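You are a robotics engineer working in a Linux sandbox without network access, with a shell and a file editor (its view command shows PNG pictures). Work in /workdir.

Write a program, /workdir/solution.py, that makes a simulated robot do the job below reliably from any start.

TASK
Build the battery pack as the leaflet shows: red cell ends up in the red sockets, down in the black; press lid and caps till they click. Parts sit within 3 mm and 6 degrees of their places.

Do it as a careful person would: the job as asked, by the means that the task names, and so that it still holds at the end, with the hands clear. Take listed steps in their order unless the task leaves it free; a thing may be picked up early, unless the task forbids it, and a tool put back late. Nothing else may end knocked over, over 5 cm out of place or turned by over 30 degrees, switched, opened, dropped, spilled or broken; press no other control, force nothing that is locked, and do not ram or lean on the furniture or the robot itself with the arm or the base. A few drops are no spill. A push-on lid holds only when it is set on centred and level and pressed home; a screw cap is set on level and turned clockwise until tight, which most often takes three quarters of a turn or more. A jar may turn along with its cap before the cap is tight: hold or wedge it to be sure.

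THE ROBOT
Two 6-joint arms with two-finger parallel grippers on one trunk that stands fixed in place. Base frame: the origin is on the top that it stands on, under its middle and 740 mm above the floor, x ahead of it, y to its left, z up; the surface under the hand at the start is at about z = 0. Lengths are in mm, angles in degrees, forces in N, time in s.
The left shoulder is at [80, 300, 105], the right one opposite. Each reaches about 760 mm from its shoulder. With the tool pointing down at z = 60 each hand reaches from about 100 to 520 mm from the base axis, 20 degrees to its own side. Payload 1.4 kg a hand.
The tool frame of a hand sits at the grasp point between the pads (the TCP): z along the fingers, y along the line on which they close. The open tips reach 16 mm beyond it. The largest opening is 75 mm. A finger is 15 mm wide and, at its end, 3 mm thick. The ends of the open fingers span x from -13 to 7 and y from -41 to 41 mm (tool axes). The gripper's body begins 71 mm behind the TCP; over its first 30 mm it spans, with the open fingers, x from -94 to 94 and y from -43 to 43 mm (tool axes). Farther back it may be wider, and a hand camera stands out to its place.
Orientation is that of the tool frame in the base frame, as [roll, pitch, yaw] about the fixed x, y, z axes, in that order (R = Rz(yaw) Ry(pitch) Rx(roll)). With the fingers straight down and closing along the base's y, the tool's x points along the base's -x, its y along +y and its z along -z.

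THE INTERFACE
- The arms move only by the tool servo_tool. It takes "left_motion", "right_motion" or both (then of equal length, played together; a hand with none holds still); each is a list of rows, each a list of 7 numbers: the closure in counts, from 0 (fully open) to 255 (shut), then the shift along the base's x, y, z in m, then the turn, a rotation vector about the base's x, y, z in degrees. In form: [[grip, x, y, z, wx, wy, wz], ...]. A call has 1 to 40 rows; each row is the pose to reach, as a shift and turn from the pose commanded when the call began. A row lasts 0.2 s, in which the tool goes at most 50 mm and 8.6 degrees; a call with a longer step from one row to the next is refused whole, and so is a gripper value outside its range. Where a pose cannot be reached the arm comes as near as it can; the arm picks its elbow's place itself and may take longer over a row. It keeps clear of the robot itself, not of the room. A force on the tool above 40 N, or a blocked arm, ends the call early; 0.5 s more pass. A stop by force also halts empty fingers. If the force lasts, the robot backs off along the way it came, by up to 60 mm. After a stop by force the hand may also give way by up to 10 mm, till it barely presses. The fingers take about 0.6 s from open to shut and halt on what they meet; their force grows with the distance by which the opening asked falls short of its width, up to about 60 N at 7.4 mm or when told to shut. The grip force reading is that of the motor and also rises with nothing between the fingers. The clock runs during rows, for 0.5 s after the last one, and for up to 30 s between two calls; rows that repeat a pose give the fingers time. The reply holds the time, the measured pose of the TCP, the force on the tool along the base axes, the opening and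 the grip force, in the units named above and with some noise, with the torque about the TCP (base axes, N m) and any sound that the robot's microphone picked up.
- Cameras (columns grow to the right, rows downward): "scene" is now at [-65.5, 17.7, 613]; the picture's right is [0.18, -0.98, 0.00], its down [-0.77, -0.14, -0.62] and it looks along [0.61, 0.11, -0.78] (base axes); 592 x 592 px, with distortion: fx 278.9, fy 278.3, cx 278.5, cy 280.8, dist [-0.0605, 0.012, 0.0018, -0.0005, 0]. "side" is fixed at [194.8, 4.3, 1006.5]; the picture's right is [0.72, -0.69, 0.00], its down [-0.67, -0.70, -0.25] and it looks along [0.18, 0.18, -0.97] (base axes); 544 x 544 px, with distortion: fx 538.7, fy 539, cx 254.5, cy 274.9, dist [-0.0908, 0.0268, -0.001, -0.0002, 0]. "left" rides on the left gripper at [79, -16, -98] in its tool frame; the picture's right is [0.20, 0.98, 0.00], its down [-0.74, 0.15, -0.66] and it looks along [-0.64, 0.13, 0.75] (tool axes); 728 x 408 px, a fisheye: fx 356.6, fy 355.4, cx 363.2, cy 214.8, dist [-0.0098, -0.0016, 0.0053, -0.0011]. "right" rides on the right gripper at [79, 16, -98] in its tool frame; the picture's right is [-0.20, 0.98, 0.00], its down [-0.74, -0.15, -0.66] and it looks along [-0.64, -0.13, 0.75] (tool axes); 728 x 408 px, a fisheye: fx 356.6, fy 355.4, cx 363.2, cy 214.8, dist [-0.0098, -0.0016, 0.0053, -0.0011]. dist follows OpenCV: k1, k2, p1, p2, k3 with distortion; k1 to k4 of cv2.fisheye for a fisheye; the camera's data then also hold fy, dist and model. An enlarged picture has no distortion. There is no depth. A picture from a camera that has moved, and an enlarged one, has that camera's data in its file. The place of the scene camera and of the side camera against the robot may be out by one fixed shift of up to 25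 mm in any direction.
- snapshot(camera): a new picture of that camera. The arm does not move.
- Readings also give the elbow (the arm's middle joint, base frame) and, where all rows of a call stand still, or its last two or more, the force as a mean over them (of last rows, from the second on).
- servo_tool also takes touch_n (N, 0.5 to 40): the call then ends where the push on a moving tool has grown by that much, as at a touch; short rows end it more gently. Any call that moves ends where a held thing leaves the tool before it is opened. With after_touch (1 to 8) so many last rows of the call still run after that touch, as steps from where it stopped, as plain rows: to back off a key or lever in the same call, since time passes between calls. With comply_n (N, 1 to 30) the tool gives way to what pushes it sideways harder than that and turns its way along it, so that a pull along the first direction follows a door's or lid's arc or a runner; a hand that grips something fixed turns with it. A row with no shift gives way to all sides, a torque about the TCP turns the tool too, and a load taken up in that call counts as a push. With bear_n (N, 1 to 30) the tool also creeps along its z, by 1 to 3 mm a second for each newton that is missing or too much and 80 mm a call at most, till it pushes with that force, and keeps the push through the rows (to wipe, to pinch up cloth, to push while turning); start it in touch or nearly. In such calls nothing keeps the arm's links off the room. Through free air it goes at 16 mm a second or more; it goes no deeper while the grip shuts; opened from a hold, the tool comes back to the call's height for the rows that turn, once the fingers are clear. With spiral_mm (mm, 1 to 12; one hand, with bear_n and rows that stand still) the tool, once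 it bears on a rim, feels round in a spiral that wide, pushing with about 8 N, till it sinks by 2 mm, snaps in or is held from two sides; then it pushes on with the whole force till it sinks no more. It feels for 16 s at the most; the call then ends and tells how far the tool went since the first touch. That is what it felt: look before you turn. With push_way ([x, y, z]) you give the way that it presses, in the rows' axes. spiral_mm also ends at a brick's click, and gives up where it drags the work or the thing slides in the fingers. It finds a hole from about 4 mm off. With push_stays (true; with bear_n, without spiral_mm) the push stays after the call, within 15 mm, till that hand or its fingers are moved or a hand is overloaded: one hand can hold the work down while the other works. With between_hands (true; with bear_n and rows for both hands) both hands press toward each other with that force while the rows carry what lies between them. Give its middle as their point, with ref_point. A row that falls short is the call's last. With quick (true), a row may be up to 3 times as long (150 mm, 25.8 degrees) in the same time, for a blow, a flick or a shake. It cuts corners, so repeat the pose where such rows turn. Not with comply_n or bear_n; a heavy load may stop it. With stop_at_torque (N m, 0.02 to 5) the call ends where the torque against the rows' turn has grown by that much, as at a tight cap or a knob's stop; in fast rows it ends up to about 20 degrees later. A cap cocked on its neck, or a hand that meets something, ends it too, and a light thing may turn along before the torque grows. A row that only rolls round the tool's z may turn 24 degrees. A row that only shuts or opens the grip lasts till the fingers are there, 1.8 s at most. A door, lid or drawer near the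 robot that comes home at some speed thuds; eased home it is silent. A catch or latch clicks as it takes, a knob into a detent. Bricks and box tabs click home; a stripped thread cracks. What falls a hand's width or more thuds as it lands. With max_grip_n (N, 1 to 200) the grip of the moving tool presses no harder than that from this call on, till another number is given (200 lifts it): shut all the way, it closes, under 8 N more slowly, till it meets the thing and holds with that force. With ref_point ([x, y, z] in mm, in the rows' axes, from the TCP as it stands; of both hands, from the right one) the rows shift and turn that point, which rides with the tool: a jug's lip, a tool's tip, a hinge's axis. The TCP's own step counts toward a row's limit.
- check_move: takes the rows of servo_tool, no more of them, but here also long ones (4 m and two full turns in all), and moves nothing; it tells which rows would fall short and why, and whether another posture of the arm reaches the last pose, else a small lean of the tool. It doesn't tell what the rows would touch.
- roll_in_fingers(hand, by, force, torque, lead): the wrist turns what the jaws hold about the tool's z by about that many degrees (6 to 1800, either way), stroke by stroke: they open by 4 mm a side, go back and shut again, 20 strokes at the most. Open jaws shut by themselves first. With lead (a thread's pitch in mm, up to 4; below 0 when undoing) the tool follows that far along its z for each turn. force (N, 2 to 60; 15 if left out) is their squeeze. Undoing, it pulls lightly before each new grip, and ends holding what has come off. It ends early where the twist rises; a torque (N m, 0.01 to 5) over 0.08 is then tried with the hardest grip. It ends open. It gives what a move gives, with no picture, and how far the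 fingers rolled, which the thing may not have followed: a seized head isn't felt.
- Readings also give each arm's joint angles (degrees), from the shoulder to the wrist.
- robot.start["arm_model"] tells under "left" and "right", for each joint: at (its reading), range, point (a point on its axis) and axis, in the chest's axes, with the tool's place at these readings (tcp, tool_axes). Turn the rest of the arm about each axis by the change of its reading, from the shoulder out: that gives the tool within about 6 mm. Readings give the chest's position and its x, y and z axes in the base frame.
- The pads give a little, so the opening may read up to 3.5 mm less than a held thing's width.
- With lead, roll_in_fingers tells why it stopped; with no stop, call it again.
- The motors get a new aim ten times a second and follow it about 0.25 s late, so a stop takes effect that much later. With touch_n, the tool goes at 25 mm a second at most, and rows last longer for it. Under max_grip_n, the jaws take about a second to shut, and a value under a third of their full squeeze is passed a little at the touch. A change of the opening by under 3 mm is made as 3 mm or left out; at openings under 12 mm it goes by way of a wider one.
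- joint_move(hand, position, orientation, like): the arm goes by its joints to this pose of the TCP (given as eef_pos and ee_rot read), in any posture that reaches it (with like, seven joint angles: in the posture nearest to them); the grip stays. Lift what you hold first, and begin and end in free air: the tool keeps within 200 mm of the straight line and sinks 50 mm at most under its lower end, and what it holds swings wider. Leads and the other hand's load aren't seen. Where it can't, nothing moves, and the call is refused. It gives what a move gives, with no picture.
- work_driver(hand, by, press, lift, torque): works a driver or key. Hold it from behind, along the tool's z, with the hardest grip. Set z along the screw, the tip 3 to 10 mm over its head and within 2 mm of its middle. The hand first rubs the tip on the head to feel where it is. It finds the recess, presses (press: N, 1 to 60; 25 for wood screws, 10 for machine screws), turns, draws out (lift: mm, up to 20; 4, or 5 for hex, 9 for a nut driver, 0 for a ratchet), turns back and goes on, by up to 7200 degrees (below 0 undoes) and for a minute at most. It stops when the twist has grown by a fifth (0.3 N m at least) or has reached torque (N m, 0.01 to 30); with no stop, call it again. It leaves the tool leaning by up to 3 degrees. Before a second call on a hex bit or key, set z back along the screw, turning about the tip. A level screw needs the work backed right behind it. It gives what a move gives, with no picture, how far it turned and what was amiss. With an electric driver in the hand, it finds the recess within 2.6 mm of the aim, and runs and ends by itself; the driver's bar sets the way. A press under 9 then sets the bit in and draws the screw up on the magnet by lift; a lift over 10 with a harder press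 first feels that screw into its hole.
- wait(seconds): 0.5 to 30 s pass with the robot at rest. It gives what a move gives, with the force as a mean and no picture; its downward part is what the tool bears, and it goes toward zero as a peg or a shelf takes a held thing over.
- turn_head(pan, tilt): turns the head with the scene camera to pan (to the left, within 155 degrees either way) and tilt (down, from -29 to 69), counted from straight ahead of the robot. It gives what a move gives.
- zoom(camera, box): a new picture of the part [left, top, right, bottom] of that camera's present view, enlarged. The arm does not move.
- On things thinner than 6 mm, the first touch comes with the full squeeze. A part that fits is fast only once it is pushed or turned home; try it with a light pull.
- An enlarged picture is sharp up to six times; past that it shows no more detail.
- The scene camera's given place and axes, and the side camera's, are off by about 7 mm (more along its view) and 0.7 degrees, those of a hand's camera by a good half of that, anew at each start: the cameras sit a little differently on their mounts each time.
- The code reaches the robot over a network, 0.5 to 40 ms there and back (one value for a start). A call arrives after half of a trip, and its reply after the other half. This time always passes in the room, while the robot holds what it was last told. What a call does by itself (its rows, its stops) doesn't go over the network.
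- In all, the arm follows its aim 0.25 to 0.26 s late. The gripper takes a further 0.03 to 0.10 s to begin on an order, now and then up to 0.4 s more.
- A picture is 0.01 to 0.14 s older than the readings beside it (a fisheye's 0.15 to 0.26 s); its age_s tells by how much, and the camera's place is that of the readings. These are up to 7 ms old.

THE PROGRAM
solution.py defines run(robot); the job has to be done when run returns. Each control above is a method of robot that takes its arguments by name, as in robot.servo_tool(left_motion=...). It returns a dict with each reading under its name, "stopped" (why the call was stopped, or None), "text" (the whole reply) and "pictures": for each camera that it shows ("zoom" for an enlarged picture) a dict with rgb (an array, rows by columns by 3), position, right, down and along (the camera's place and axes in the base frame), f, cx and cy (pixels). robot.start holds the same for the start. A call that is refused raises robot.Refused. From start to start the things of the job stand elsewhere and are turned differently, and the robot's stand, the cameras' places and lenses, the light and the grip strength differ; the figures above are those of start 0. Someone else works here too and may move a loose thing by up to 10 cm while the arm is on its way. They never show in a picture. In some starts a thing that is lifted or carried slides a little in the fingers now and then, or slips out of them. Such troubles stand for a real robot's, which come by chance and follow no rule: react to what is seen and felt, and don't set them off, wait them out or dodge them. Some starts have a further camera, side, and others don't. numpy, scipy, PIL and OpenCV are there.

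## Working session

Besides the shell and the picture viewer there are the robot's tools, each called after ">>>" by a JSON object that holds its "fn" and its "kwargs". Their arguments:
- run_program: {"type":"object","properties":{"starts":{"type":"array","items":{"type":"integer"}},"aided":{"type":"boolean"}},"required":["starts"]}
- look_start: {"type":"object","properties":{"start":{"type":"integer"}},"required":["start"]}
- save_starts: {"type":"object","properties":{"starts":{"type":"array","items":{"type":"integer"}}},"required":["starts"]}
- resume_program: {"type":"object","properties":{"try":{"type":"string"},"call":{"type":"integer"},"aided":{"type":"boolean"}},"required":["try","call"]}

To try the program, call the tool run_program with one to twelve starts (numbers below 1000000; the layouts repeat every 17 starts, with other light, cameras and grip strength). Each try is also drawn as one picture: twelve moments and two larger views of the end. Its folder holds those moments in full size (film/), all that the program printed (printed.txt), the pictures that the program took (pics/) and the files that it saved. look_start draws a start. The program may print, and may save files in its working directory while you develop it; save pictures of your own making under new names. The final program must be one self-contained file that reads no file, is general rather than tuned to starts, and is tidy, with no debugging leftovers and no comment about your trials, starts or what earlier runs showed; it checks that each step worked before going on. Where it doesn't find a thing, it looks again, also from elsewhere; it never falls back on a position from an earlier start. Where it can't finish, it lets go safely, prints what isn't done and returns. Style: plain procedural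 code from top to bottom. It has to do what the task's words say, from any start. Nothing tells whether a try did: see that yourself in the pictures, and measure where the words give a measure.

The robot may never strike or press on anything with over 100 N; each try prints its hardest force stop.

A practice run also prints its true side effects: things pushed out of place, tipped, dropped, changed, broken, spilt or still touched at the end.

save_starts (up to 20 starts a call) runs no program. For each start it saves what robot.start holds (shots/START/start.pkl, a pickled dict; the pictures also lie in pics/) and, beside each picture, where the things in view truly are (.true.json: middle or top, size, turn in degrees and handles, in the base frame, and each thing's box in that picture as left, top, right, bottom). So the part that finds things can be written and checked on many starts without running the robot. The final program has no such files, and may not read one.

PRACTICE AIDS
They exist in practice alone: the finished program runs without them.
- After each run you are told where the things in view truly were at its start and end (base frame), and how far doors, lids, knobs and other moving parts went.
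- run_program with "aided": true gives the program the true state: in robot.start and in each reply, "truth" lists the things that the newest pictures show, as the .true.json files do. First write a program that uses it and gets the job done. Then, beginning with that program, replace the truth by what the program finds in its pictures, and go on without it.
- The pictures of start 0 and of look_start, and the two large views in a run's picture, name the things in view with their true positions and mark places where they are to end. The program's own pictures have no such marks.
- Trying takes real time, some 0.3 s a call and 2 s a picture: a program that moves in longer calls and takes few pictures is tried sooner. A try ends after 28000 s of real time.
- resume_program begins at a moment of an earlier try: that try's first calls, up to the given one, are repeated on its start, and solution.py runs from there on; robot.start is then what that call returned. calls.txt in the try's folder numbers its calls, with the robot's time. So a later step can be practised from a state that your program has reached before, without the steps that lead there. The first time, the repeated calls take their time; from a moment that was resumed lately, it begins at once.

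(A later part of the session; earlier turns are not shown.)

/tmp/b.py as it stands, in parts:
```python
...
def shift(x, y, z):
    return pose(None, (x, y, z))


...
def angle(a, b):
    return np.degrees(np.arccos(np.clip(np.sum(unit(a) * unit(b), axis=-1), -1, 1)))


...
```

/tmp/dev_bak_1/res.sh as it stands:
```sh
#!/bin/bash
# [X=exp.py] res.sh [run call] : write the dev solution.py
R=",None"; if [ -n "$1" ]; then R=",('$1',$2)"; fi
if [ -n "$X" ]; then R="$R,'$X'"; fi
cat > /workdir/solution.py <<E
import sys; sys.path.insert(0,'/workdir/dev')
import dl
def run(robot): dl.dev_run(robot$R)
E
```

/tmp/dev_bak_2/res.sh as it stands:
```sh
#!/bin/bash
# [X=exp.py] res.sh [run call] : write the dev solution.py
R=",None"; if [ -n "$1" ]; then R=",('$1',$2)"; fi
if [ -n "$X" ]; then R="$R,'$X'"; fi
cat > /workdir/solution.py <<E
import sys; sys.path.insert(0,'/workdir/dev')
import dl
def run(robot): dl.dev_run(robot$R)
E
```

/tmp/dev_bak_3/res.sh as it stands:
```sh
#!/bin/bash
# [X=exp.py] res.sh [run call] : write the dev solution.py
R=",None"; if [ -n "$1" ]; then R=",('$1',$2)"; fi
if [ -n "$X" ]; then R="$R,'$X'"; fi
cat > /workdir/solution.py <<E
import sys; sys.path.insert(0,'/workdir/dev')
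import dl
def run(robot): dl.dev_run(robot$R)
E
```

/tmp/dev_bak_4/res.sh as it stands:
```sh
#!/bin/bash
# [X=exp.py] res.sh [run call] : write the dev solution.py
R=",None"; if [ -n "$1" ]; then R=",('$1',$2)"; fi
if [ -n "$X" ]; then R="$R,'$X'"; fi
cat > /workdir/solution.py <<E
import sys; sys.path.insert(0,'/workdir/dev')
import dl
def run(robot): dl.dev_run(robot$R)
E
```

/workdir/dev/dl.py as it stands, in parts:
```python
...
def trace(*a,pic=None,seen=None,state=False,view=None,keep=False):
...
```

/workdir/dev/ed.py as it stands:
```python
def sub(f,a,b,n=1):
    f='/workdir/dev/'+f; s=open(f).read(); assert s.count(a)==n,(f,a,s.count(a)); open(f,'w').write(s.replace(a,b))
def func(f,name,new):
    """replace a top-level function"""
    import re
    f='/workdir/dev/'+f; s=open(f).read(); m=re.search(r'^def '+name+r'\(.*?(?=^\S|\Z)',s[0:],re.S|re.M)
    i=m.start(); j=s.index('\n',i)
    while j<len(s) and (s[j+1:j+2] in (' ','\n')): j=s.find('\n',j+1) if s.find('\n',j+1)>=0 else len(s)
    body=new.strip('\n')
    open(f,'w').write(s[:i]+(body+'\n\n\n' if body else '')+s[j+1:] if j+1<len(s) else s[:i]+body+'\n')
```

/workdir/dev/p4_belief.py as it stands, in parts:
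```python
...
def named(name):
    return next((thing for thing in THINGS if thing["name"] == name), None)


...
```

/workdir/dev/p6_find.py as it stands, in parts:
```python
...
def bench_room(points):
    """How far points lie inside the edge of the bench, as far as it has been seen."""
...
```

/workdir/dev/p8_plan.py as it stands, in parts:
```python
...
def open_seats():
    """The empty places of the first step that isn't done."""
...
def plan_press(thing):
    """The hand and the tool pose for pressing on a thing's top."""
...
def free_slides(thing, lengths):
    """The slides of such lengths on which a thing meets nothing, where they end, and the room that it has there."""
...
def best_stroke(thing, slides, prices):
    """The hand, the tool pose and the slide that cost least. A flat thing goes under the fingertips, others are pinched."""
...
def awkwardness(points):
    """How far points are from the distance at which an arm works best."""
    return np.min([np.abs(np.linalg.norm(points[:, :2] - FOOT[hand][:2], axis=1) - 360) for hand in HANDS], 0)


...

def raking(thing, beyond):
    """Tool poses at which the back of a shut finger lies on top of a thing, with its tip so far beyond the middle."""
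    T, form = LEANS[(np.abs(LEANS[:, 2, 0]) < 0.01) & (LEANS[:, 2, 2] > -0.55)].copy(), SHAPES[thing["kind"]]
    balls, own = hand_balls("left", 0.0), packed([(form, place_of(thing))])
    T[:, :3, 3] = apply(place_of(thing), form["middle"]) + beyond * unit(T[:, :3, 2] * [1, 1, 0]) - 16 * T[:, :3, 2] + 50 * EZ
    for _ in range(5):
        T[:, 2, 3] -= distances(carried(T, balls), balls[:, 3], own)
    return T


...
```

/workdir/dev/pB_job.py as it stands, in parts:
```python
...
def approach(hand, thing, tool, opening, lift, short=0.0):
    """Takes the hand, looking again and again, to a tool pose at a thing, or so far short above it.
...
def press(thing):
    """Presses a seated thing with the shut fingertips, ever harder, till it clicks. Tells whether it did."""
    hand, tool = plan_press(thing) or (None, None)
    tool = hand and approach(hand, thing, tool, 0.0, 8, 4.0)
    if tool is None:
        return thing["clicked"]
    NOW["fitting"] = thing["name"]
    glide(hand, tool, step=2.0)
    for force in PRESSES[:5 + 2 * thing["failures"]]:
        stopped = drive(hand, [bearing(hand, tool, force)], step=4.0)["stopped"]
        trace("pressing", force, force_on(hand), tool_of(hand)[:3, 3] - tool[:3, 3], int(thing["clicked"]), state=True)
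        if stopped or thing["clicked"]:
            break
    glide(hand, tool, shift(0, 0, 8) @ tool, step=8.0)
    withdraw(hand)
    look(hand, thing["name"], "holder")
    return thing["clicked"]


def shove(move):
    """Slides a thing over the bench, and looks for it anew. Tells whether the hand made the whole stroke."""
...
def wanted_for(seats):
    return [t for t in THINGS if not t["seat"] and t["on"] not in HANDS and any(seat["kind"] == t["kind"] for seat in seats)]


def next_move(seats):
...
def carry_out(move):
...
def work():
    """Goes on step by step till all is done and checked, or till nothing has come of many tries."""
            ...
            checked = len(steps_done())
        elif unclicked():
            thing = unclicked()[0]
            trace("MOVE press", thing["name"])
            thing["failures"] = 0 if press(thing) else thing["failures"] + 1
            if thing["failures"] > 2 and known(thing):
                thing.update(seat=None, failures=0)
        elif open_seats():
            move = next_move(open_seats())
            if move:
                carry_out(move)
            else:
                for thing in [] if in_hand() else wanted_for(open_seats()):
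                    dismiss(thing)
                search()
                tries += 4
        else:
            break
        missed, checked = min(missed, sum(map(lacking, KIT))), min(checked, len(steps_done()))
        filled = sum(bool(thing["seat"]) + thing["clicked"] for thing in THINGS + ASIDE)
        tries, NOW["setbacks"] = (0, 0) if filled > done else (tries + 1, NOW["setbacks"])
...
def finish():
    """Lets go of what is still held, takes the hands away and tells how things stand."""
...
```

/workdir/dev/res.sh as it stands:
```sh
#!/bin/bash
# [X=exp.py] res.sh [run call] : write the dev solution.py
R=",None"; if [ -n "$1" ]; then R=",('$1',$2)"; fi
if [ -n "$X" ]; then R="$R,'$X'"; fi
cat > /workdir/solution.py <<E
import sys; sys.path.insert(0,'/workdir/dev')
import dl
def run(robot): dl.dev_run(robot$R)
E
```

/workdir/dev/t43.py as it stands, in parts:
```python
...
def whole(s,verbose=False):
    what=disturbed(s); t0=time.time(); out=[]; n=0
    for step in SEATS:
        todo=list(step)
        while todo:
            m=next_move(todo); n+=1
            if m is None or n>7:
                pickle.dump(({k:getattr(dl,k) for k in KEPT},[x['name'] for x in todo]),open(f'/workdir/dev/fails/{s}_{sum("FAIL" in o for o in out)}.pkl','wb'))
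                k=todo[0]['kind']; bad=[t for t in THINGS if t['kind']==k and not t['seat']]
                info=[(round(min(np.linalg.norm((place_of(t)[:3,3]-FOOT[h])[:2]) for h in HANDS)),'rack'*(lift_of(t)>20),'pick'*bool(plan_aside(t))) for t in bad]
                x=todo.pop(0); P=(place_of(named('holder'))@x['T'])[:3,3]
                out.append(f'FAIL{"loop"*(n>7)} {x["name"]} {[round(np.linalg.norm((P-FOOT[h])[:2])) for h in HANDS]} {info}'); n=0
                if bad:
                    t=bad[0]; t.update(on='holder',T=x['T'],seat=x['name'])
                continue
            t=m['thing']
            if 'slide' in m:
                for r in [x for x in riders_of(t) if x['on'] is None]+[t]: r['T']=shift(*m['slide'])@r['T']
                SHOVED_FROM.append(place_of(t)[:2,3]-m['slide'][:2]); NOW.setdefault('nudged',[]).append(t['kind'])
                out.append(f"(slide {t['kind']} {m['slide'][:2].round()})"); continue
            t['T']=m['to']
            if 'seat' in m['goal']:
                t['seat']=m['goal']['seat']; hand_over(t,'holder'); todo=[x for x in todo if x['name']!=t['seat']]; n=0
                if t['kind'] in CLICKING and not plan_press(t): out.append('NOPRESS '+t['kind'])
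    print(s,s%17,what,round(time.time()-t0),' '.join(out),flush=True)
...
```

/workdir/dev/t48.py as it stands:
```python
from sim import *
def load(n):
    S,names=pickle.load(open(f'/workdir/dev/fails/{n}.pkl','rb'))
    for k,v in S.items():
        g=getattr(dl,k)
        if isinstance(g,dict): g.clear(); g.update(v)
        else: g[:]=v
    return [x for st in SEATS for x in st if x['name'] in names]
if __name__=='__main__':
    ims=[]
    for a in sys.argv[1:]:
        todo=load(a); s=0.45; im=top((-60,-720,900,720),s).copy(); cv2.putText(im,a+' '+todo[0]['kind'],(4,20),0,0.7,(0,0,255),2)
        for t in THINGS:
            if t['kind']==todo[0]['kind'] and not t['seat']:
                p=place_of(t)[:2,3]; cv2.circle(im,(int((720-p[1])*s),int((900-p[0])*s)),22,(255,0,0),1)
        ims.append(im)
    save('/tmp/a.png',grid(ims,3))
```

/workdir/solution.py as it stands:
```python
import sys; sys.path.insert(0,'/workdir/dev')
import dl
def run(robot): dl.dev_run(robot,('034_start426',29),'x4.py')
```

```bash
cd /workdir/dev; cat pA_watch.py
```

```text
# ---------------------------------------------------------------- taking pictures and keeping track of things

MOVED, SLID = variances(8, 8, 0, 0, 0, 8), variances([2.5] * 3, [4] * 3)
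SLIPPED = variances(2.5, 0.4, 2.5, 0.8, 4, 0.8)  # along the pads
BENCH = np.array([4.9, 0.06, 0.24, 0.6, 0.12, 0.14])
WHITES = dict(scene=[], left=[], right=[])
MEMORY = {}
NEAR_VIEW, FAR_VIEW = np.array([0.0, -5, 95, 80, 0, 0]), np.array([0.0, 25, 62, 75, 0, 0])


def bench_colour(pic):
    """The commonest colour where a picture should show the bench top."""
    C, (h, w) = eye_of(pic), pic["rgb"].shape[:2]
    px = np.mgrid[8:w:14, 8:h:14].reshape(2, -1).T
    px = px[in_picture(pic, px)]
    d = rays(pic, px) @ C[:3, :3].T
    depth, paint = cast(whole_scene(), C[:3, 3], d)[:2]
    ground = C[:3, 3] + d * depth[:, None]
    c = tints(cv2.blur(pic["rgb"], (3, 3))[px[:, 1], px[:, 0]])
    near = np.linalg.norm(ground[:, :2] - [330, 0], axis=1) < 600
    weight = (paint == PAINT["table"]) * near * (1 + 9 * BARE[bench_cells(ground)])
    weight = (weight + 0.02) * (np.exp(-0.5 * np.sum(((c - BENCH[:3]) / BENCH[3:]) ** 2, 1)) + 1e-9)
    close = np.exp(-0.5 * np.sum(((c[:, None] - c[::3]) / [0.12, 0.025, 0.035]) ** 2, -1)) * weight[:, None]
    best = close[:, close.sum(0).argmax()]
    return best @ c / best.sum()


def picture(camera, box=None):
    if box is None:
        pic = call("snapshot", camera=camera)["pictures"][camera]
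    else:
        pic = call("zoom", camera=camera, box=[int(v) for v in box])["pictures"]["zoom"]
    pic = dict(pic, camera=camera, step=4 if camera in HANDS else 2 if box is None else 3)
    if camera in HANDS:
        note_pose(camera, camera_pose(pic) @ inv(ARMS[camera]["mount"]))
    if box is None:
        WHITES[camera].append(bench_colour(pic))
        MEMORY[camera] = dict(pic)
    develop(pic, np.median(WHITES[camera], 0))
    trace("picture", camera, box, pic["white"], pic=pic)
    return pic


def forget(thing):
    """Drops a thing from what is believed. What sits on the holder is kept aside till that is found again."""
    trace("forget", thing["name"], place_of(thing)[:3, 3])
    ASIDE.extend(t for t in THINGS if t["on"] == thing["name"] and t["seat"])
    THINGS[:] = [t for t in THINGS if t is not thing and t["on"] != thing["name"]]
    if thing["kind"] == "holder":
        SKINS["holder"] = skin_of("holder")


def dismiss(thing):
    """Forgets a thing that may only have seemed to be there. It takes a clear view to find it there again."""
    GHOSTS.append((thing["kind"], place_of(thing)[:3, 3]))
    NOW["wary"] = True
    forget(thing)


def check_ends(pic, thing, T):
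    """Weighs which end of a cap is the open one, from the side by its outline and from an end by the dark of its bore.
    Turns it if need be."""
    scene, C, number = whole_scene(), eye_of(pic), number_of(thing)
    eye = apply(inv(T), C[:3, 3])
    if np.linalg.norm(eye) > pic["f"] / 1.2:
        return
    facing, snug, bore = unit(eye)[2], [0.0, 0.0], 0.0

    def on_end(x, y, r):
        return apply(T, at_height(circle(x, y, r), 11 * np.sign(facing)))

    def brightness(x, y, r):
        return sample(pic["colours"], project(pic, apply(inv(C), on_end(x, y, r))))[:, 0]

    for i, R in enumerate((UP, OVER) if abs(facing) < 0.7 else ()):
        scene[number] = (SHAPES[thing["kind"]], T @ R)
        seen = fit(pic, C, scene, [number], T @ R, variances([1.5] * 3, 4, 4, 0), search=False)
        outline = seen and seen["edges"]["outside"] == PAINT["table"]
        if seen is None or outline.sum() < 15:
            return
        snug[i] = np.mean((seen["found"] * np.exp(-(seen["left"] / 0.5) ** 2))[outline])
    if abs(facing) > 0.4 and np.all(cast(scene, C[:3, 3], unit(on_end(0, 0, 5.8) - C[:3, 3]))[2] == number):
        dark = max(np.percentile(brightness(x, y, 5.8), 25) - np.median(brightness(x, y, 2))
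                   for x in (-1.2, 0, 1.2) for y in (-1.2, 0, 1.2))
        bore = np.sign(facing) * np.clip(3 * (dark - 0.1), -0.25, 0.45)
    thing["sense"] = 0.7 * thing["sense"] + snug[0] - snug[1] - bore
    trace("  capsense", thing["name"], round(snug[0] - snug[1] - bore, 2), round(thing["sense"], 2))
    if thing["sense"] < 0:
        thing.update(T=thing["T"] @ OVER, sense=-thing["sense"])


def check_slots(pic, lid):
    """The lid's slots are all alike and may have been matched one off: tries it a slot farther either way."""
    poses, shares = [lid["T"] @ shift(x, 0, 0) for x in (0, -8, 8)], [0.03, 0, 0]
    for i, T in enumerate(poses):
        lid["T"] = T
        seen = examine(pic, lid)
        shares[i] += seen["share"] if seen and abs(seen["twist"][0]) < 2 else 0
    trace("  slots", np.round(shares, 2))
    lid["T"] = poses[np.argmax(shares)]


def examine_widely(pic, thing, seen, least):
    """Fits a thing once more as if it had been moved, and gives the better fit.
    The belief stays loose only if that is the new one, which takes at least such a share of its edges."""
    before = BELIEF["cov"].copy()
    loosen(thing, MOVED if thing["on"] is None else SLIPPED if thing["on"] in HANDS else SLID)
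    again = examine(pic, thing)
    trace("  again", thing["name"], round(seen["share"], 2), round(seen["surprise"]), again and (round(again["share"], 2), again["twist"]))
    if again and again["share"] > max(least, seen["share"] + (0.15 if seen["surprise"] <= 20 else -0.05)):
        return again
    BELIEF["cov"] = before
    return seen


def sight(pic, thing):
    """Corrects the belief by a thing in a picture. True if it is there, False if it isn't, None if the picture can't tell."""
    seen = examine(pic, thing)
    if seen is None or seen["count"] < 15:
        return None
    spread, loose, held = seen["spread"], thing["on"] is None, thing["on"] in HANDS
    movable = thing["on"] == pic["camera"] if held else thing["failures"] or not (thing["seat"] and thing["sure"])
    dim = held and thing["kind"] == "black_cap"  # hard to tell from the fingers and the holder
    if movable and (seen["share"] < 0.55 or seen["surprise"] > 20):
        seen = examine_widely(pic, thing, seen, 0.75 if dim else 0.5)
    elif held and not movable and seen["count"] > 60 and (seen["share"] < 0.7 or seen["surprise"] > 20):
        seen = examine_widely(pic, thing, seen, 0.8)
    trace("  sight", thing["name"], "share %.2f count %d surprise %.0f spread %.1f" % (seen["share"], seen["count"], seen["surprise"], spread), seen["twist"])
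    if seen["share"] < (0.6 if dim else 0.3 if seen["count"] > 200 and seen["surprise"] < 10 else 0.4):
        thing["missed"] += loose and seen["share"] < 0.15 and seen["count"] > 60
        judged = spread < 8 and not (held and seen["share"] > 0.25)
        return False if thing["missed"] > 3 or (judged and absent(pic, thing)) else None
    if seen["surprise"] > 20 and not movable:
        thing["sure"] &= not (thing["seat"] and seen["share"] > 0.7 and seen["count"] > 60)
        return None
    if seen["surprise"] > 60 and loose and thing["kind"] not in FIXTURES:  # it doesn't rest the way it was thought to
        return False
    absorb(seen)
    thing.update(missed=0, sure=thing["sure"] or bool(seen["share"] > 0.7 and seen["count"] > 25 and not thing["seat"]))
    if thing["kind"] in CAPS and loose:
        check_ends(pic, thing, seen["T"])
    if thing["kind"] == "lid" and not thing["seat"]:
        check_slots(pic, thing)
    return True


def review(pic, wanted=(), most=6):
    """Fits the wanted things and the largest others that a picture shows. What is plainly gone from the bench is forgotten,
    and what seems gone from its seat is put in doubt."""
    view, ranked = inv(eye_of(pic)), []
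    for thing in THINGS:
        P = apply(view @ place_of(thing), SKINS[thing["kind"]]["points"][:40])
        shown = (P[:, 2] > 0) & in_picture(pic, project(pic, P))
        size = np.mean(shown * SHAPES[thing["kind"]]["radius"] * pic["f"] / np.linalg.norm(P, axis=1))
        if thing["name"] in wanted or (size > 14 and shown.mean() > 0.25 and thing["kind"] != "leaflet"
                                       and not (thing["seat"] and thing["kind"] == "cell")):
            ranked.append((size, thing))
    verdicts = {}
    for _, thing in sorted(ranked, key=lambda entry: -entry[0]):
        if thing["name"] in wanted or not thing["sure"] or sum(v is not None for v in verdicts.values()) < most:
            verdicts[thing["name"]] = sight(pic, thing)
    for name, verdict in list(verdicts.items())[:-1]:
        if verdict is False or (verdict is None and name in wanted):
            verdicts[name] = sight(pic, named(name))
    for thing in [named(name) for name, verdict in verdicts.items() if verdict is False]:
        thing["sure"] = thing["on"] in HANDS
        if thing["on"] is None:
            forget(thing)
    return verdicts


def absent(pic, thing):
    """Whether the picture shows, where the thing's colours should be, those of what is behind it."""
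    scene, C, number = whole_scene(), eye_of(pic), number_of(thing)
    P = apply(place_of(thing), SKINS[thing["kind"]]["points"])
    px, d = project(pic, apply(inv(C), P)), unit(P - C[:3, 3])
    _, paint, body, _ = cast(scene, C[:3, 3], d)
    k = (body == number) & (paint != PAINT["any"]) & in_picture(pic, px)
    if k.mean() < 0.3:
        return False
    colours, behind = sample(pic["colours"], px[k]), cast(scene[:number] + scene[number + 1:], C[:3, 3], d[k])[1]
    own = np.mean(likeness(colours, paint[k]) > 0.1)
    other = np.mean((likeness(colours, behind) > 0.1) & (behind != PAINT["any"]))
    trace("  absent?", thing["name"], round(own, 2), round(other, 2))
    return own < 0.4 and other > own + 0.2


def look(hand, *names):
    """Takes a picture with a hand's camera. Tells what it shows of the named things."""
    pic = picture(hand)
    fingers = examine(pic, hand)
    trace("  fingers", fingers and ("share %.2f count %d surprise %.0f" % (fingers["share"], fingers["count"], fingers["surprise"]), fingers["twist"]))
    if fingers and fingers["share"] > 0.4 and jaws_of(hand) > 3 and not held_by(hand):
        absorb(fingers)
    verdicts = review(pic, names)
    find_in(pic, list(KIT)[1:])
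    find_in(pic, list(KIT)[1:], 0.45, 0.5)
    trace("looked", view=pic)
    return verdicts


def look_from_head(point, radius, *names):
    """Takes an enlarged picture of what is round a point with the head's camera."""
    for turned in (False, True):
        wide = MEMORY.get("scene") or picture("scene")
        P = apply(inv(eye_of(wide)), point)
        px, half = project(wide, P), np.clip(1.15 * radius * wide["f"] / np.linalg.norm(P), 50, 130)
        if turned or (P[2] > 0 and in_picture(wide, px, half)):
            break
        way = point - eye_of(wide)[:3, 3]
        turn_head(np.degrees(np.arctan2(point[1], point[0] + 100)), np.clip(90 - angle(way, -EZ), 30, 68))
    px = np.clip(px, half, np.array(wide["rgb"].shape[1::-1]) - half)
    pic = picture("scene", np.r_[px - half, px + half])
    verdicts = review(pic, names, 4)
    trace("looked", view=pic)
    return verdicts


def inspect(thing):
    """Takes a hand's camera to where it has a free view of a thing. Tells what that shows of it, or else the head's camera."""
    name, verdict = thing["name"], None
    hand, posture = plan_look(thing) or (None, None)
    if hand and travel(hand, posture):
        verdict = look(hand, name)[name]
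    if verdict is None and named(name) is thing:
        verdict = look_from_head(place_of(thing)[:3, 3], 60, name)[name]
    trace("inspected", name, hand, verdict, state=True)
    return verdict


def make_sure(thing):
    """Settles a doubt about a thing: it is kept if it is seen, or if it is seated and nothing speaks against it."""
    verdict = inspect(thing)
    if thing["on"] and not named(thing["on"]):  # what it sits on is gone, and has to be found first
        return
    thing["sure"] = bool(verdict or thing["clicked"] or (verdict is None and thing["seat"]))
    if not thing["sure"]:
        dismiss(thing)
    elif verdict and thing["seat"] and thing["kind"] != "cell" and not thing["clicked"] and misfit(thing, seat_of(thing)) > 1.2:
        thing["seat"] = None
        hand_over(thing, None)


def check_step(step):
    """Looks over the things of a step that is done. Those that the head's camera can't make out are put in doubt."""
    things = [thing for thing in THINGS if any(thing["seat"] == seat["name"] for seat in step)]
    for hand in HANDS:
        park(hand)
    verdicts = look_from_head(place_of(named("holder"))[:3, 3] + 40 * EZ, 130, "holder", *[thing["name"] for thing in things])
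    for thing in things:
        thing["sure"] = bool(verdicts[thing["name"]])
    trace("checked", verdicts)


def turn_head(pan, tilt):
    if np.abs(np.subtract(NOW["head pan, tilt"], (pan, tilt))).max() > 2:
        call("turn_head", pan=float(np.clip(pan, -150, 150)), tilt=float(tilt))
        MEMORY.pop("scene", None)


def zoom_boxes(pic, votes):
    """Parts of a wide picture that together show all on the bench that may be a lacking thing."""
    paints = [PAINT[MAIN_PAINT[kind]] for kind in list(KIT)[1:] if lacking(kind) > 0]
    odd = (votes["votes"][..., paints].max(-1, initial=0) > 0.3).ravel()
    ground = on_level(pic, eye_of(pic), votes["px"], 10)
    odd &= within_work(ground) & (bench_room(ground) > 0)
    px, distance = votes["px"][odd], np.linalg.norm(ground[odd] - eye_of(pic)[:3, 3], axis=1)
    boxes, size = [], np.array(pic["rgb"].shape[1::-1])
    while len(px) > 1 and len(boxes) < 14:
        half = np.clip(150 * pic["f"] / distance, 50, 75)
        near = np.abs(px[::3, None] - px).max(-1) < 0.65 * half[::3, None]
        best = near.sum(1).argmax()
        if near[best].sum() < 2:
            break
        h = half[::3][best]
        middle = np.clip((px[near[best]].min(0) + px[near[best]].max(0)) / 2, h, size - h)
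        boxes.append(np.r_[middle - h, middle + h])
        px, distance = px[~near[best]], distance[~near[best]]
    return boxes


def scan():
    """Looks over what the head now faces: first the whole, then enlarged parts."""
    wide = picture("scene")
    review(wide, most=30)
    find_in(wide, ["leaflet"], 0.25)
    note_bare(votes_of(wide))
    find_in(wide, ["holder", "rack", "lid", "stand"])
    near = []
    for box in zoom_boxes(wide, votes_of(wide)):
        if any(lacking(kind) for kind in list(KIT)[1:]):
            near.append(picture("scene", box))
            review(near[-1], most=30)
            find_in(near[-1], list(KIT)[1:])
    for pic in near:
        find_in(pic, list(KIT)[1:], 0.25, 0.5)
        trace("looked", view=pic)
    trace("looked", view=wide)


def peek(hand, posture, swings):
    """Looks with a hand's camera from high over the bench, at the first of the swings at which there is room."""
    for swing in swings:
        q = posture + [swing, 0, 0, 0, 0, 0]
        if clearance(hand, q[None], loaded_balls(hand, 75), obstacles(hand))[0][0] > 45 and travel(hand, q):
            return look(hand)


def get_bearings():
    """Each hand looks at the work from two sides, which shows where that hand truly is."""
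    for hand in HANDS:
        way = np.mean([thing["T"][:3, 3] for thing in THINGS if thing["on"] is None], 0) - FOOT[hand]
        for posture, aside in ((NEAR_VIEW, -12), (FAR_VIEW + [0, 0, 0, 0, 12, 30], 12)):
            peek(hand, posture, np.degrees(np.arctan2(way[1], way[0])) + aside + np.array([0, 15, -15, 30, -30, 45, -45]))


def all_found():
    return not any(lacking(kind) for kind in KIT)


def scan_round():
    """Looks for all that is lacking with the head, also to both sides."""
    for hand in HANDS:
        park(hand)
    pan, tilt = ROBOT["head"]
    for turned in (0, 45, -45):
        if not turned or not all_found():
            turn_head(pan + turned, tilt)
            scan()
    trace("survey", {kind: lacking(kind) for kind in KIT if lacking(kind)}, state=True)


def peek_round():
    """Looks for all that is lacking with the hands, all round each arm's foot."""
    for posture in (NEAR_VIEW, FAR_VIEW):
        for hand in sorted(HANDS, key=lambda hand: np.linalg.norm(np.mean([t["T"][:3, 3] for t in THINGS], 0) - FOOT[hand])):
            for swing in (75, 40, 5, -30, -65):
                if not all_found():
                    peek(hand, posture, -SIGN[hand] * swing + np.array([0, 10, -10]))
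    trace("peeked", {kind: lacking(kind) for kind in KIT if lacking(kind)}, state=True)
```

```bash
cd /workdir/dev; sed -n 1,110p p4_belief.py; cat x4.py; cat dl.py
```

```text
# ---------------------------------------------------------------- what is believed, and how well
# One Kalman filter holds the errors of both arms, of the cameras and of the things' poses. An arm's errors are
# a twist of its foot, and for each joint an offset, a sag under load and a backlash, and a rest that drifts.

NOW = {}
THINGS, ASIDE = [], []
ERROR = {}
ARMS = {}
BELIEF = dict(cov=np.zeros((0, 0)), rows={})
DRIFT = np.array([0.7, 0.7, 0.7, 0.13, 0.13, 0.13])
ARM_SPREAD = np.r_[3, 3, 3, 0.5, 0.5, 0.5, [2.5] * 6, 0, 0.15, 0.25, 0.6, 0.6, 0, 0.15, 0.03, 0.03, 0.05, 0.08, 0.08, DRIFT]


def variances(*spread):
    return np.diag(np.square(np.hstack(spread), dtype=float))


def enlist(name, cov):
    """Forgets how well the named errors were known, and starts them anew."""
    if name not in BELIEF["rows"]:
        n = len(BELIEF["cov"])
        BELIEF["rows"][name], BELIEF["cov"] = slice(n, n + len(cov)), np.pad(BELIEF["cov"], (0, len(cov)))
    k, P = BELIEF["rows"][name], BELIEF["cov"]
    P[k], P[:, k] = 0, 0
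    P[k, k] = cov


def loosen(thing, cov):
    k = BELIEF["rows"][thing["name"]]
    BELIEF["cov"][k, k] += cov


def begin(start):
    NOW.update(start, fitting=None, setbacks=0, wary=True)
    ERROR["scene"] = np.zeros(9)
    enlist("scene", variances([10] * 3, 5, 5, 8, [0.6] * 3))
    for hand in HANDS:
        tool = pose_of(hand, start)
        ERROR[hand], ERROR[hand + " camera"] = np.zeros(30), np.zeros(6)
        enlist(hand, variances(ARM_SPREAD))
        enlist(hand + " camera", variances([3.2] * 3, [0.35] * 3))
        ARMS[hand] = dict(read=tool, aim=tool, lash=np.zeros(6), grip=0.0, mount=inv(tool) @ camera_pose(start["pictures"][hand]))


def note_pose(hand, read):
    """Takes a new reading of the tool's pose. The farther the arm went, the less is known of its drift."""
    distance, degrees = gap(ARMS[hand]["read"], read)
    keep = np.exp(-distance / 300 - degrees / 60)
    k, P = np.arange(BELIEF["rows"][hand].stop - 6, BELIEF["rows"][hand].stop), BELIEF["cov"]
    P[k] *= keep
    P[:, k] *= keep
    P[k, k] += (1 - keep ** 2) * DRIFT ** 2
    ERROR[hand][24:] *= keep
    ARMS[hand]["read"] = read


def lever(F):
    """Turns a small twist about frame F into the same twist about the base frame."""
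    R = F[:3, :3]
    return np.block([[R, np.radians(np.cross(F[:3, 3], R.T).T)], [np.zeros((3, 3)), R]])


def joint_axes(hand, q):
    """Twist of each joint about the base frame, and the torque of the arm's weight on it."""
    F = links(hand, q)
    P, wrist = F[:, :3, 3], apply(F[3], -TCP_AT)
    axes = np.array([EZ, F[0, :3, 1], F[0, :3, 1], F[0, :3, 1], F[2, :3, 0], F[3, :3, 2]])
    points = np.array([FOOT[hand], P[0], P[1], P[2], wrist, wrist])
    weights = np.array([(P[0] + P[1]) / 2, (P[1] + P[2]) / 2, P[2], apply(F[3], [-44, 0, -130])])
    carried = np.array([0.012, 0.010, 0.004, 0.009]) * (np.arange(4) >= np.array([0, 0, 1, 3, 3, 3])[:, None])
    moment = carried @ weights - carried.sum(1)[:, None] * points
    return np.vstack([np.radians(np.cross(points, axes)).T, axes.T]), np.sum(np.cross(moment, -EZ) * axes, 1)


def true_links(hand, read=None):
    """Where the links truly are when the tool's pose reads so."""
    e, read = ERROR[hand], ARMS[hand]["read"] if read is None else read
    q = backward(hand, read)[0]
    F = links(hand, q + e[6:12] + e[12:18] * joint_axes(hand, q)[1] + e[18:24] * ARMS[hand]["lash"])
    F[3] = F[3] @ twist(e[24:])
    return shift(*FOOT[hand]) @ twist(e[:6]) @ shift(*-FOOT[hand]) @ F


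def tool_of(hand):
    return true_links(hand)[3]


def reading_for(hand, T):
    """What the tool's pose has to read for the tool to be truly at T."""
    read = T @ inv(tool_of(hand)) @ ARMS[hand]["read"]
    for _ in range(4):
        read = T @ inv(true_links(hand, read)[3]) @ read
    return read


def frame_of(carrier):
    if carrier is None:
        return np.eye(4)
    return tool_of(carrier) if carrier in HANDS else place_of(named(carrier))


def place_of(thing):
    return frame_of(thing["on"]) @ thing["T"]


def named(name):
    return next((thing for thing in THINGS if thing["name"] == name), None)

h=named('holder'); slides,ends,room=free_slides(h,(85,)); print(slides,room)
m=best_stroke(h,slides,-room/10); carry_out(m)
finish()
# development helpers
import json,glob,pickle,sys,os
sys.path.insert(0,'/workdir/dev'); sys.path.insert(0,'/workdir')
from p0_base import *
for _f in sorted(glob.glob("/workdir/dev/p[1-9A-Z]_*.py")): exec(compile(open(_f).read(),_f,"exec"))
from truthlib import truth,start
np.set_printoptions(precision=2,suppress=True,linewidth=170)
def untwist(T):
    return np.r_[T[:3, 3], rotvec(T)]
def yaw_of(T):
    return np.degrees(np.arctan2(T[1, 0], T[0, 0]))
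def joints_of(hand, reading):
    q, s = reading[hand + "_joint angles"], SIGN[hand]
    return np.array([s * q[0], q[1], q[3], q[4], s * (q[5] - 90), s * q[6]])
def doubt(a, b, F):
    """Covariance of the pose of a against b, as a twist about frame F."""
    H = inv(lever(F)) @ (slopes(a) - slopes(b))
    return H @ BELIEF["cov"] @ H.T
def loadpic(f):
    f=f.replace('.png','').replace('.json','')
    p=json.load(open(f+'.json')); p={k:(np.array(v) if isinstance(v,list) else v) for k,v in p.items()}
    p['rgb']=cv2.imread(f+'.png')[:,:,::-1].copy(); return p
def rectify(pic,CT,xr,yr,z,s):
    xs=np.arange(xr[0],xr[1],1/s); ys=np.arange(yr[1],yr[0],-1/s)
    X,Y=np.meshgrid(xs,ys); P=np.stack([X,Y,np.full_like(X,z)],-1)
    uv=project(pic,apply(CT,P)).astype(np.float32)
    return cv2.remap(pic['rgb'],uv[...,0],uv[...,1],cv2.INTER_CUBIC)
def save(f,im): cv2.imwrite(f,np.ascontiguousarray(im[:,:,::-1]))
def grid(ims,n):
    h=max(i.shape[0] for i in ims); w=max(i.shape[1] for i in ims)
    ims=[np.pad(i,((0,h-i.shape[0]),(0,w-i.shape[1]),(0,0))) for i in ims]
    while len(ims)%n: ims.append(np.zeros_like(ims[0]))
    return np.vstack([np.hstack(ims[i:i+n]) for i in range(0,len(ims),n)])
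def gamma(im,g=0.6): return (255*(im/255.)**g).astype(np.uint8)
def tool(az,tilt,roll,p):
    # tool pointing down, leaned by tilt toward azimuth az, rolled
    return shift(*p)@turn(EZ,az)@turn(EY,180-tilt)@turn(EZ,roll)
def rows_to(A,B,grip,n=None,step=25,rs=6,hold=0):
    d,a=gap(A,B); n=n or max(1,int(np.ceil(max(d/step,a/rs))))
    out=[]
    for i in range(1,n+1):
        T=blend(A,B,i/n); out.append([grip,*((T[:3,3]-A[:3,3])/1000),*rotvec(T[:3,:3]@A[:3,:3].T)])
    return [[float(v) for v in r] for r in out+[out[-1]]*hold]

def overlay(pic,C,scene,movers,res=None,s=1,im=None):
    if im is None:
        im=gamma(pic['rgb']); im=cv2.resize(im,None,fx=s,fy=s,interpolation=cv2.INTER_CUBIC) if s!=1 else im.copy()
    if res is None:
        e=visible_edges(pic,C,scene,movers,2000)
        if e is None: return im
        px=e['px']; col=[(0,255,255)]*len(px)
    else:
        px=project(pic,apply(inv(C)@res['move'],res['edges']['P0'])) if 'P0' in res['edges'] else res['edges']['px']
        col=[(0,255,0) if f>0.3 else (255,0,255) for f in res['found']]
    for u,c in zip(px,col):
        x,y=np.round((u+0.5)*s-0.5).astype(int); im[max(y,0):y+1+(s>1),max(x,0):x+1+(s>1)]=c
    return im
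from scipy.spatial import cKDTree
def shapefit(build,par,views,free,iters=4,cov=np.diag([3,3,3,2,2,2.])**2,reach=(5,4,3,2.5,2.5,2.5),sig=3.0):
    """views: dicts with pic, C, T, others (list), arg (passed to build)"""
    par=dict(par); p0=dict(par)
    for it in range(iters):
        cache={}
        Hs=np.eye(len(free))/sig**2; g=np.array([p0[k]-par[k] for k in free])/sig**2; sh=[];rms=[]
        for v in views:
            a=v.get('arg')
            if a not in cache:
                S=build(par,a); D=[]
                for k in free:
                    S2=build({**par,k:par[k]+0.02},a)
                    key=lambda e:np.c_[e[:,:3],np.abs(e[:,3:6]),e[:,6:9]+e[:,9:12]]
                    j=cKDTree(key(S2['edges'])).query(key(S['edges']))[1]
                    d=(S2['edges'][j,:3]-S['edges'][:,:3]); d-=S['edges'][:,3:6]*np.sum(d*S['edges'][:,3:6],1)[:,None]
                    d[np.linalg.norm(d,axis=1)>0.1]=0
                    D.append(d/0.02)
                cache[a]=(S,np.stack(D,-1),cKDTree(S['edges'][:,:3]))
            S,D,tree=cache[a]; pic,C=v['pic'],v['C']; cv=v.get('cov',cov)
            v.setdefault('T0',v['T'])
            r=fit(pic,C,[(S,v['T'])]+v.get('others',[]),[0],v['T'],cv,search=it==0)
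            if r is None: continue
            v['T']=T=r['move']@v['T']; v['res']=r
            e=visible_edges(pic,C,[(S,T)]+v.get('others',[]),[0],900)
            if e is None or r['share']<0.3: continue
            off,tr,unk=find_edges(pic,e,e['px'],reach[it])
            J=pixel_slopes(pic,C,T,e['P']); A=np.einsum('ni,nij->nj',e['n'],J)
            B=np.einsum('nj,njk->nk',A[:,:3],D[tree.query(apply(inv(T),e['P']))[1]])
            w=tr*np.where(unk,0.4,1)/(1+(off/(0.6*reach[it]))**2)**2*0.5
            K=np.linalg.inv(cv); AA=A.T@(A*w[:,None])+K; AB=A.T@(B*w[:,None]); ga=A.T@(w*off)-K@untwist(inv(v['T0'])@T)
            Hs+=B.T@(B*w[:,None])-AB.T@np.linalg.solve(AA,AB); g+=B.T@(w*off)-AB.T@np.linalg.solve(AA,ga)
            sh.append(r['share']); rms.append(np.sqrt(np.sum(w*off**2)/w.sum()))
        d=np.linalg.solve(Hs,g)
        for k,x in zip(free,d): par[k]+=x
        print(it,len(sh),'share',np.round(np.mean(sh),3),'rms',np.round(np.mean(rms),3))
    print({k:f'{par[k]:.2f}±{s:.2f}' for k,s in zip(free,np.sqrt(np.diag(np.linalg.inv(Hs))))})
    return par
def bench(s):
    cs=[t for t in truth(s%17) if t['name']=='pack cell' and t['tilt']==180]
    c=np.mean([t['centre'] for t in cs],0); return flat(c[0],c[1],cs[0]['yaw'])
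KIND={'cell holder':'holder','pack cell':'cell','contact bridge':'bridge','balancer board':'board','pack lid':'lid','red terminal cap':'red_cap'}
def true_pose(t):
    k=KIND[t['name']]; c=np.array(t['centre'],float); R=turn(EZ,t['yaw'])
    if k=='cell': return k,shift(c[0],c[1],c[2]-0.5)@R@turn(EX,t['tilt'])
    if k in('holder','bridge','lid'): return k,shift(c[0],c[1],t['foot_top_z'][0])@R
    if k=='board': return k,shift(*c)@R@turn(EY,90)@shift(0,0,-28)
    return k,shift(*c)@R@turn(EX,90)
def reset():
    THINGS.clear(); ERROR.clear(); NOW.clear(); BELIEF.update(cov=np.zeros((0,0)),rows={})
def survey_log(s):
    L=pickle.load(open(glob.glob(f'/workdir/runs/0[01][019]_start{s}/log.pkl')[0],'rb'))
    for p in [L['wide']]+L['tiles']+L['near']: p['camera']='scene'
    return L
def load_cal(s):
    c=pickle.load(open('/workdir/dev/cal17.pkl','rb'))[s]
    reset(); L=survey_log(s); begin(L['start']); ERROR['scene']=c['err']
    for k,T in c['things']: add_thing(k,T,variances(.3,.3,.15,.15,.15,.3))
    b=bench(s); add_thing('rack',b,variances(1,1,.15,.15,.15,1))
    for p in [L['wide']]+L['tiles']+L['near']: develop(p,c['white'])
    return L
def best_pic(pics,P):
    return min(pics,key=lambda p:np.linalg.norm(project(p,apply(inv(eye_of(p)),P))-296))
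TRACE=[None]
LOG=[]   # recorded calls
SNAP=[]  # (call number, pic meta, belief) for drawing
def truth_errors():
    tr=next((r['truth'] for _,_,r in LOG[::-1] if 'truth' in r),None)
    return tr
VIEWS={}
STATES={}
KEPT=('NOW','THINGS','ASIDE','ERROR','ARMS','BELIEF','BARE','WHITES','MEMORY','GHOSTS','SHOVED_FROM')
def trace(*a,pic=None,seen=None,state=False,view=None,keep=False):
    if keep:
        NOW.pop('pictures',None); [MEMORY.pop(h,None) for h in HANDS]
        STATES[len(LOG)]=pickle.dumps({**{k:globals()[k] for k in KEPT if k in globals()},'head':ROBOT['head']}); return
    if pic is not None: pic['n']=len(LOG)
    if view is not None:
        VIEWS[view['n']]=dict(meta={k:v for k,v in view.items() if k not in('rgb','fine','colours')},C=eye_of(view),things=[(t['name'],t['kind'],place_of(t)) for t in THINGS],
            links={h:true_links(h) for h in HANDS},jaws={h:NOW[h+'_grip_width'] for h in HANDS})
        return
    if TRACE[0] is None: return
    print('[%d]'%len(LOG),*a,file=TRACE[0],flush=True)
    if state and truth_errors():
        out=[]; d0=0
        for t in truth_errors():
            if t['name'] not in KIND: continue
            k=KIND[t['name']]; c=[x for x in THINGS if x['kind']==k]
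            if not c: out.append(k+' none'); continue
            P=[apply(place_of(x),SHAPES[k]['middle']) for x in c]; i=np.argmin(np.linalg.norm(np.array(P)-t['centre'],axis=1))
            d=P[i]-t['centre']
            if k=='holder': d0=d*[1,1,0]
            if c[i]['name'] in [x for x in a if isinstance(x,str)] or np.linalg.norm(d-d0)>7: out.append(f"{c[i]['name']} err {(d-d0).round(1)} true {t['centre']} tilt {t['tilt']}")
        print('    TRUTH',' | '.join(out),file=TRACE[0],flush=True)
class Recorder:
    def __init__(s,robot): s.robot=robot; s.start=robot.start; s.Refused=robot.Refused
    def __getattr__(s,name):
        def f(**k):
            r=getattr(s.robot,name)(**k)
            LOG.append((name,k,{**r,'pictures':{c:{a:b for a,b in p.items() if a!='rgb'} for c,p in r.get('pictures',{}).items()}}))
            return r
        return f
class Replay:
    def __init__(s,d,end=10**9):
        s.d=d; s.start,s.log=pickle.load(open(d+'/log.pkl','rb'))[:2]; s.end=end; LOG.clear()
    class Refused(Exception): pass
    def __getattr__(s,name):
        def f(**k):
            i=len(LOG)
            if i>=min(s.end,len(s.log)): raise StopIteration
            n,k0,r=s.log[i]; assert n==name,(i,n,name); LOG.append(s.log[i])
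            return {**r,'pictures':{c:{**p,'rgb':logpic(s.d,i+1)} for c,p in r['pictures'].items()}}
        return f
_PICS={}
def logpic(d,n):
    if d not in _PICS:
        log=pickle.load(open(d+'/log.pkl','rb'))[1]
        fs=sorted([f for f in glob.glob(d+'/pics/*.png') if not os.path.basename(f).startswith('000_')],key=lambda f:int(os.path.basename(f).split('_')[0]))
        ns=[i+1 for i,(c,k,r) in enumerate(log) if r['pictures']]
        _PICS[d]=dict(zip(ns,fs[len(fs)-len(ns):]))
    return cv2.imread(_PICS[d][n])[:,:,::-1].copy()
def restore(d,n):
    S=pickle.loads(pickle.load(open(d+'/log.pkl','rb'))[3][n]); ROBOT['head']=S.pop('head')
    for k,v in S.items():
        g=globals()[k]
        if isinstance(g,dict): g.clear(); g.update(v)
        else: g[:]=v
    NOW.setdefault('fitting',None); NOW.setdefault('setbacks',0); NOW.setdefault('wary',True); SKINS['holder']=skin_of('holder')
    for t in THINGS+ASIDE: t.update({'clicked':t['kind']=='lid' and bool(t['seat']),'sense':0.,'failures':0,'missed':0,'sure':True,**t})
def dev_run(robot,resume=None,exp=None):
    import time,traceback
    TRACE[0]=open('trace.txt','w'); t0=time.time()
    try:
        if resume:
            restore(rundir(resume[0]),resume[1]); ROBOT['robot']=Recorder(robot); LOG.extend([('none',{},{'pictures':{}})]*resume[1])
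            if exp: exec(compile(open('/workdir/dev/'+exp).read(),exp,'exec'),globals())
            else: work(); finish()
        else:
            if exp: exec(compile(open('/workdir/dev/'+exp).read(),exp,'exec'),globals())
            run(Recorder(robot))
    except Exception: print(traceback.format_exc()[-700:])
    pickle.dump((robot.start,LOG,VIEWS,STATES),open('log.pkl','wb'))
    print('calls',len(LOG),'real',round(time.time()-t0),'clock',NOW.get('clock'))


def rundir(r): return sorted(glob.glob('/workdir/runs/'+r+'*'))[0]
def load_view(d,n,V=None):
    V=V or pickle.load(open(d+'/log.pkl','rb'))[2]; v=V[n]
    pic=dict(v['meta'],rgb=logpic(d,n)); develop(pic,pic['white'])
    scene=[(SHAPES[k],T) for _,k,T in v['things']]+[(fingers_shape(max(v['jaws'][h],0)),v['links'][h][3]) for h in HANDS]+[p for h in HANDS for p in zip(LINKS[h],v['links'][h])]
    return pic,v['C'],scene,[t[0] for t in v['things']]
```

```bash
cd /workdir/dev; export OMP_NUM_THREADS=1; cp -r /workdir/dev /tmp/dev_bak_5 2>/dev/null; python - <<'E'
from ed import *
sub('p8_plan.py','''def raking(thing, beyond):''','''def plan_room(possible):
    """A way to slide the holder, with all that is on it, to where something is possible that now isn't."""
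    holder, stands = named("holder"), named("holder")["T"]
    slides, ends, room = free_slides(holder, (45, 85))
    prices = (awkwardness(ends) - np.minimum(room, 45) + np.linalg.norm(slides, axis=1)) / 25
    prices[bench_room(ends) < 150] = np.inf
    while np.isfinite(prices).any():
        i = prices.argmin()
        move = best_stroke(holder, slides[[i]], prices[[i]])
        holder["T"] = shift(*slides[i]) @ stands
        helps = move and possible()
        holder["T"] = stands
        if helps:
            return move
        prices[np.linalg.norm(slides - slides[i], axis=1) < 30] = np.inf
    return None


def raking(thing, beyond):''')
sub('pB_job.py','''            move = next_move(open_seats())
            if move:
''','''            move = next_move(open_seats())
            if not move and free and tries > 3 and wanted_for(open_seats()):
                move = plan_room(lambda: next_move(open_seats()))
            if move:
''')
sub('pB_job.py','''    hand, tool = plan_press(thing) or (None, None)
    tool = hand and approach(hand, thing, tool, 0.0, 8, 4.0)
    if tool is None:
        return thing["clicked"]
''','''    way = plan_press(thing)
    if not way:
        move = plan_room(lambda: plan_press(thing))
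        if move:
            shove(move)
        return False
    hand, tool = way[0], approach(way[0], thing, way[1], 0.0, 8, 4.0)
    if tool is None:
        return thing["clicked"]
''')
sub('t43.py','''            m=next_move(todo); n+=1
''','''            m=next_move(todo) or plan_room(lambda:next_move(todo)); n+=1
''')
sub('t43.py','''out.append('NOPRESS '+t['kind'])''','''
                    m=plan_room(lambda:plan_press(t)); out.append(f"(room {m['slide'][:2].round()})" if m else 'NOPRESS '+t['kind'])
                    if m: named('holder')['T']=shift(*m['slide'])@named('holder')['T']''')
E
cat > t53.py <<'E'
from t48 import *
import time
for a in sys.argv[1:]:
    todo=load(a); t0=time.time(); n=[0]
    def f(): n[0]+=1; return next_move(todo)
    m=plan_room(f); print(a,round(time.time()-t0),n,m and (m['hand'],m['slide'].round(),round(angle(-EZ,m['tool'][:3,2]))),flush=True)
E
timeout 570 python t53.py 2039_0 2040_0 2064_0 2030_2
```

```text
2039_0 2 [1] ('left', array([-39.,  22.,   0.]), 20)
2040_0 2 [1] ('right', array([ 32., -32.,   0.]), 15)
2064_0 24 [5] ('right', array([-39., -23.,   0.]), 15)
2030_2 11 [2] ('right', array([-60., -60.,   0.]), 20)
```

```bash
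cd /workdir/dev; export OMP_NUM_THREADS=1; ls ../runs | grep "^034"; for s in 419 421 423; do grep MOVE ../runs/034_start$s/trace.txt | grep -v " cell" | cut -c1-110 | tail -n 14 | grep -v "bridge"; echo; done
cat > x5.py <<'E'
import itertools
cnt=itertools.count()
m=plan_room(lambda: next(cnt)>=2); carry_out(m)
trace('after room',state=True)
work(); finish()
E
```

```text
034_start402
034_start410
034_start419
034_start420
034_start421
034_start422
034_start423
034_start424
034_start425
034_start426
034_start427
034_start428
[524] MOVE right board right [ 373.08 -100.8    17.94] -> stand [ 562.37 -306.98    5.67] tilt 29 60 grasp [-1
[546] MOVE right board stand [ 562.6  -307.01    5.24] -> board at (108, 0) [ 456.14 -342.94    7.27] tilt 23 
[558] MOVE right board right [ 563.45 -307.56   27.48] -> board at (108, 0) [ 456.11 -342.93    7.26] tilt 23 
[597] MOVE right lid None [ 254.76 -320.31   -0.28] -> lid at (0, 0) [ 380.42 -265.97   87.12] tilt 10 10 gras
[609] MOVE right lid right [ 251.95 -320.37   10.83] -> lid at (0, 0) [ 380.45 -265.97   87.12] tilt 10 10 gra
[626] MOVE press lid
[649] MOVE right red_cap None [ 473.1  -162.67    8.93] -> None [ 359.99 -435.01    9.05] tilt 0 0 grasp [12.5
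[664] MOVE right red_cap right [ 476.61 -162.45   20.49] -> None [ 359.99 -435.01    9.05] tilt 180 0 grasp [1
[686] MOVE right red_cap None [ 359.93 -434.75    8.78] -> red cap at (-107, -18) [ 292.87 -202.69   37.03] ti
[695] MOVE right red_cap right [ 358.98 -433.69   20.02] -> red cap at (-107, -18) [ 292.89 -202.81   37.03] t
[717] MOVE press red_cap
[735] MOVE right black_cap None [ 268.03 -485.65    8.89] -> black cap at (-107, 18) [ 318.33 -177.57   37.02]
[751] MOVE right black_cap right [ 271.07 -486.03   21.5 ] -> black cap at (-107, 18) [ 318.32 -177.56   37.01
[774] MOVE press black_cap

[564] MOVE right lid None [ 265.81 -407.87   -0.27] -> lid at (0, 0) [ 365.45 -238.44   86.96] tilt 10 10 gras
[574] MOVE right lid right [ 271.7  -417.19   11.07] -> lid at (0, 0) [ 365.53 -238.46   86.96] tilt 10 10 gra
[598] MOVE press lid
[620] MOVE right red_cap None [ 660.3  -546.63    8.82] slide [-154.55   41.41    0.  ] tilt 45
[639] MOVE right red_cap None [ 506.62 -505.62    9.01] -> None [134.99  90.     9.05] tilt 15 15 grasp [-12.0
[654] MOVE right red_cap right [ 505.47 -504.99   19.91] -> None [134.99  90.     9.05] tilt 15 15 grasp [-13.
[676] MOVE right red_cap None [135.05  89.43   8.67] -> red cap at (-107, -18) [ 276.59 -176.22   36.93] tilt 
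[691] MOVE right red_cap right [134.84  89.16  19.17] -> red cap at (-107, -18) [ 276.07 -176.14   36.88] tilt
[712] MOVE press red_cap
[732] MOVE right black_cap None [ 652.6  -420.36    8.71] -> None [345.   120.01   9.05] tilt 40 40 grasp [-9.
[747] MOVE right black_cap right [ 652.57 -421.3    17.29] -> None [345.   120.01   9.05] tilt 40 40 grasp [-8
[769] MOVE left black_cap None [344.83 120.08   9.  ] -> black cap at (-107, 18) [ 301.42 -150.44   36.87] til
[783] MOVE left black_cap left [344.74 119.8   20.31] -> black cap at (-107, 18) [ 301.66 -150.11   36.85] til
[803] MOVE press black_cap

[472] MOVE left board left [142.36 -32.66  16.67] -> board at (108, 0) [187.89 405.59   7.17] tilt 39 50 grasp
[501] MOVE left lid None [351.91 558.85  -0.13] -> lid at (0, 0) [276.94 344.65  87.01] tilt 10 10 grasp [-1.7
[512] MOVE left lid left [352.11 558.89   9.88] -> lid at (0, 0) [276.94 344.65  87.01] tilt 10 10 grasp [-1.3
[534] MOVE press lid
[553] MOVE left red_cap None [357.64 202.71   9.07] -> red cap at (-107, -18) [375.23 299.    36.94] tilt 40 5
[567] MOVE left red_cap left [358.79 202.01  20.4 ] -> None [ 254.99 -164.99    9.05] tilt 139 40 grasp [10.21
[580] MOVE left red_cap None [ 255.12 -165.48    9.18] -> red cap at (-107, -18) [374.25 300.26  36.91] tilt 4
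[593] MOVE left red_cap left [ 255.87 -165.24   19.29] -> red cap at (-107, -18) [374.38 300.14  36.91] tilt 1
[618] MOVE press red_cap
[636] MOVE left black_cap None [324.45 165.64   8.83] -> None [165.01 -14.99   9.05] tilt 0 0 grasp [-12.5   0
[649] MOVE left black_cap left [324.42 165.    18.65] -> None [165.01 -14.99   9.05] tilt 0 0 grasp [-12.21  -
[671] MOVE left black_cap None [165.14 -14.91   8.94] -> black cap at (-107, 18) [353.74 270.54  36.98] tilt 4
[685] MOVE left black_cap left [164.99 -14.53  20.29] -> black cap at (-107, 18) [353.7  270.55  36.98] tilt 1
[710] MOVE press black_cap
```

```bash
cd /workdir/dev; X=x5.py ./res.sh 034_start423 501; cat /workdir/solution.py
```

```text
import sys; sys.path.insert(0,'/workdir/dev')
import dl
def run(robot): dl.dev_run(robot,('034_start423',501),'x5.py')
```

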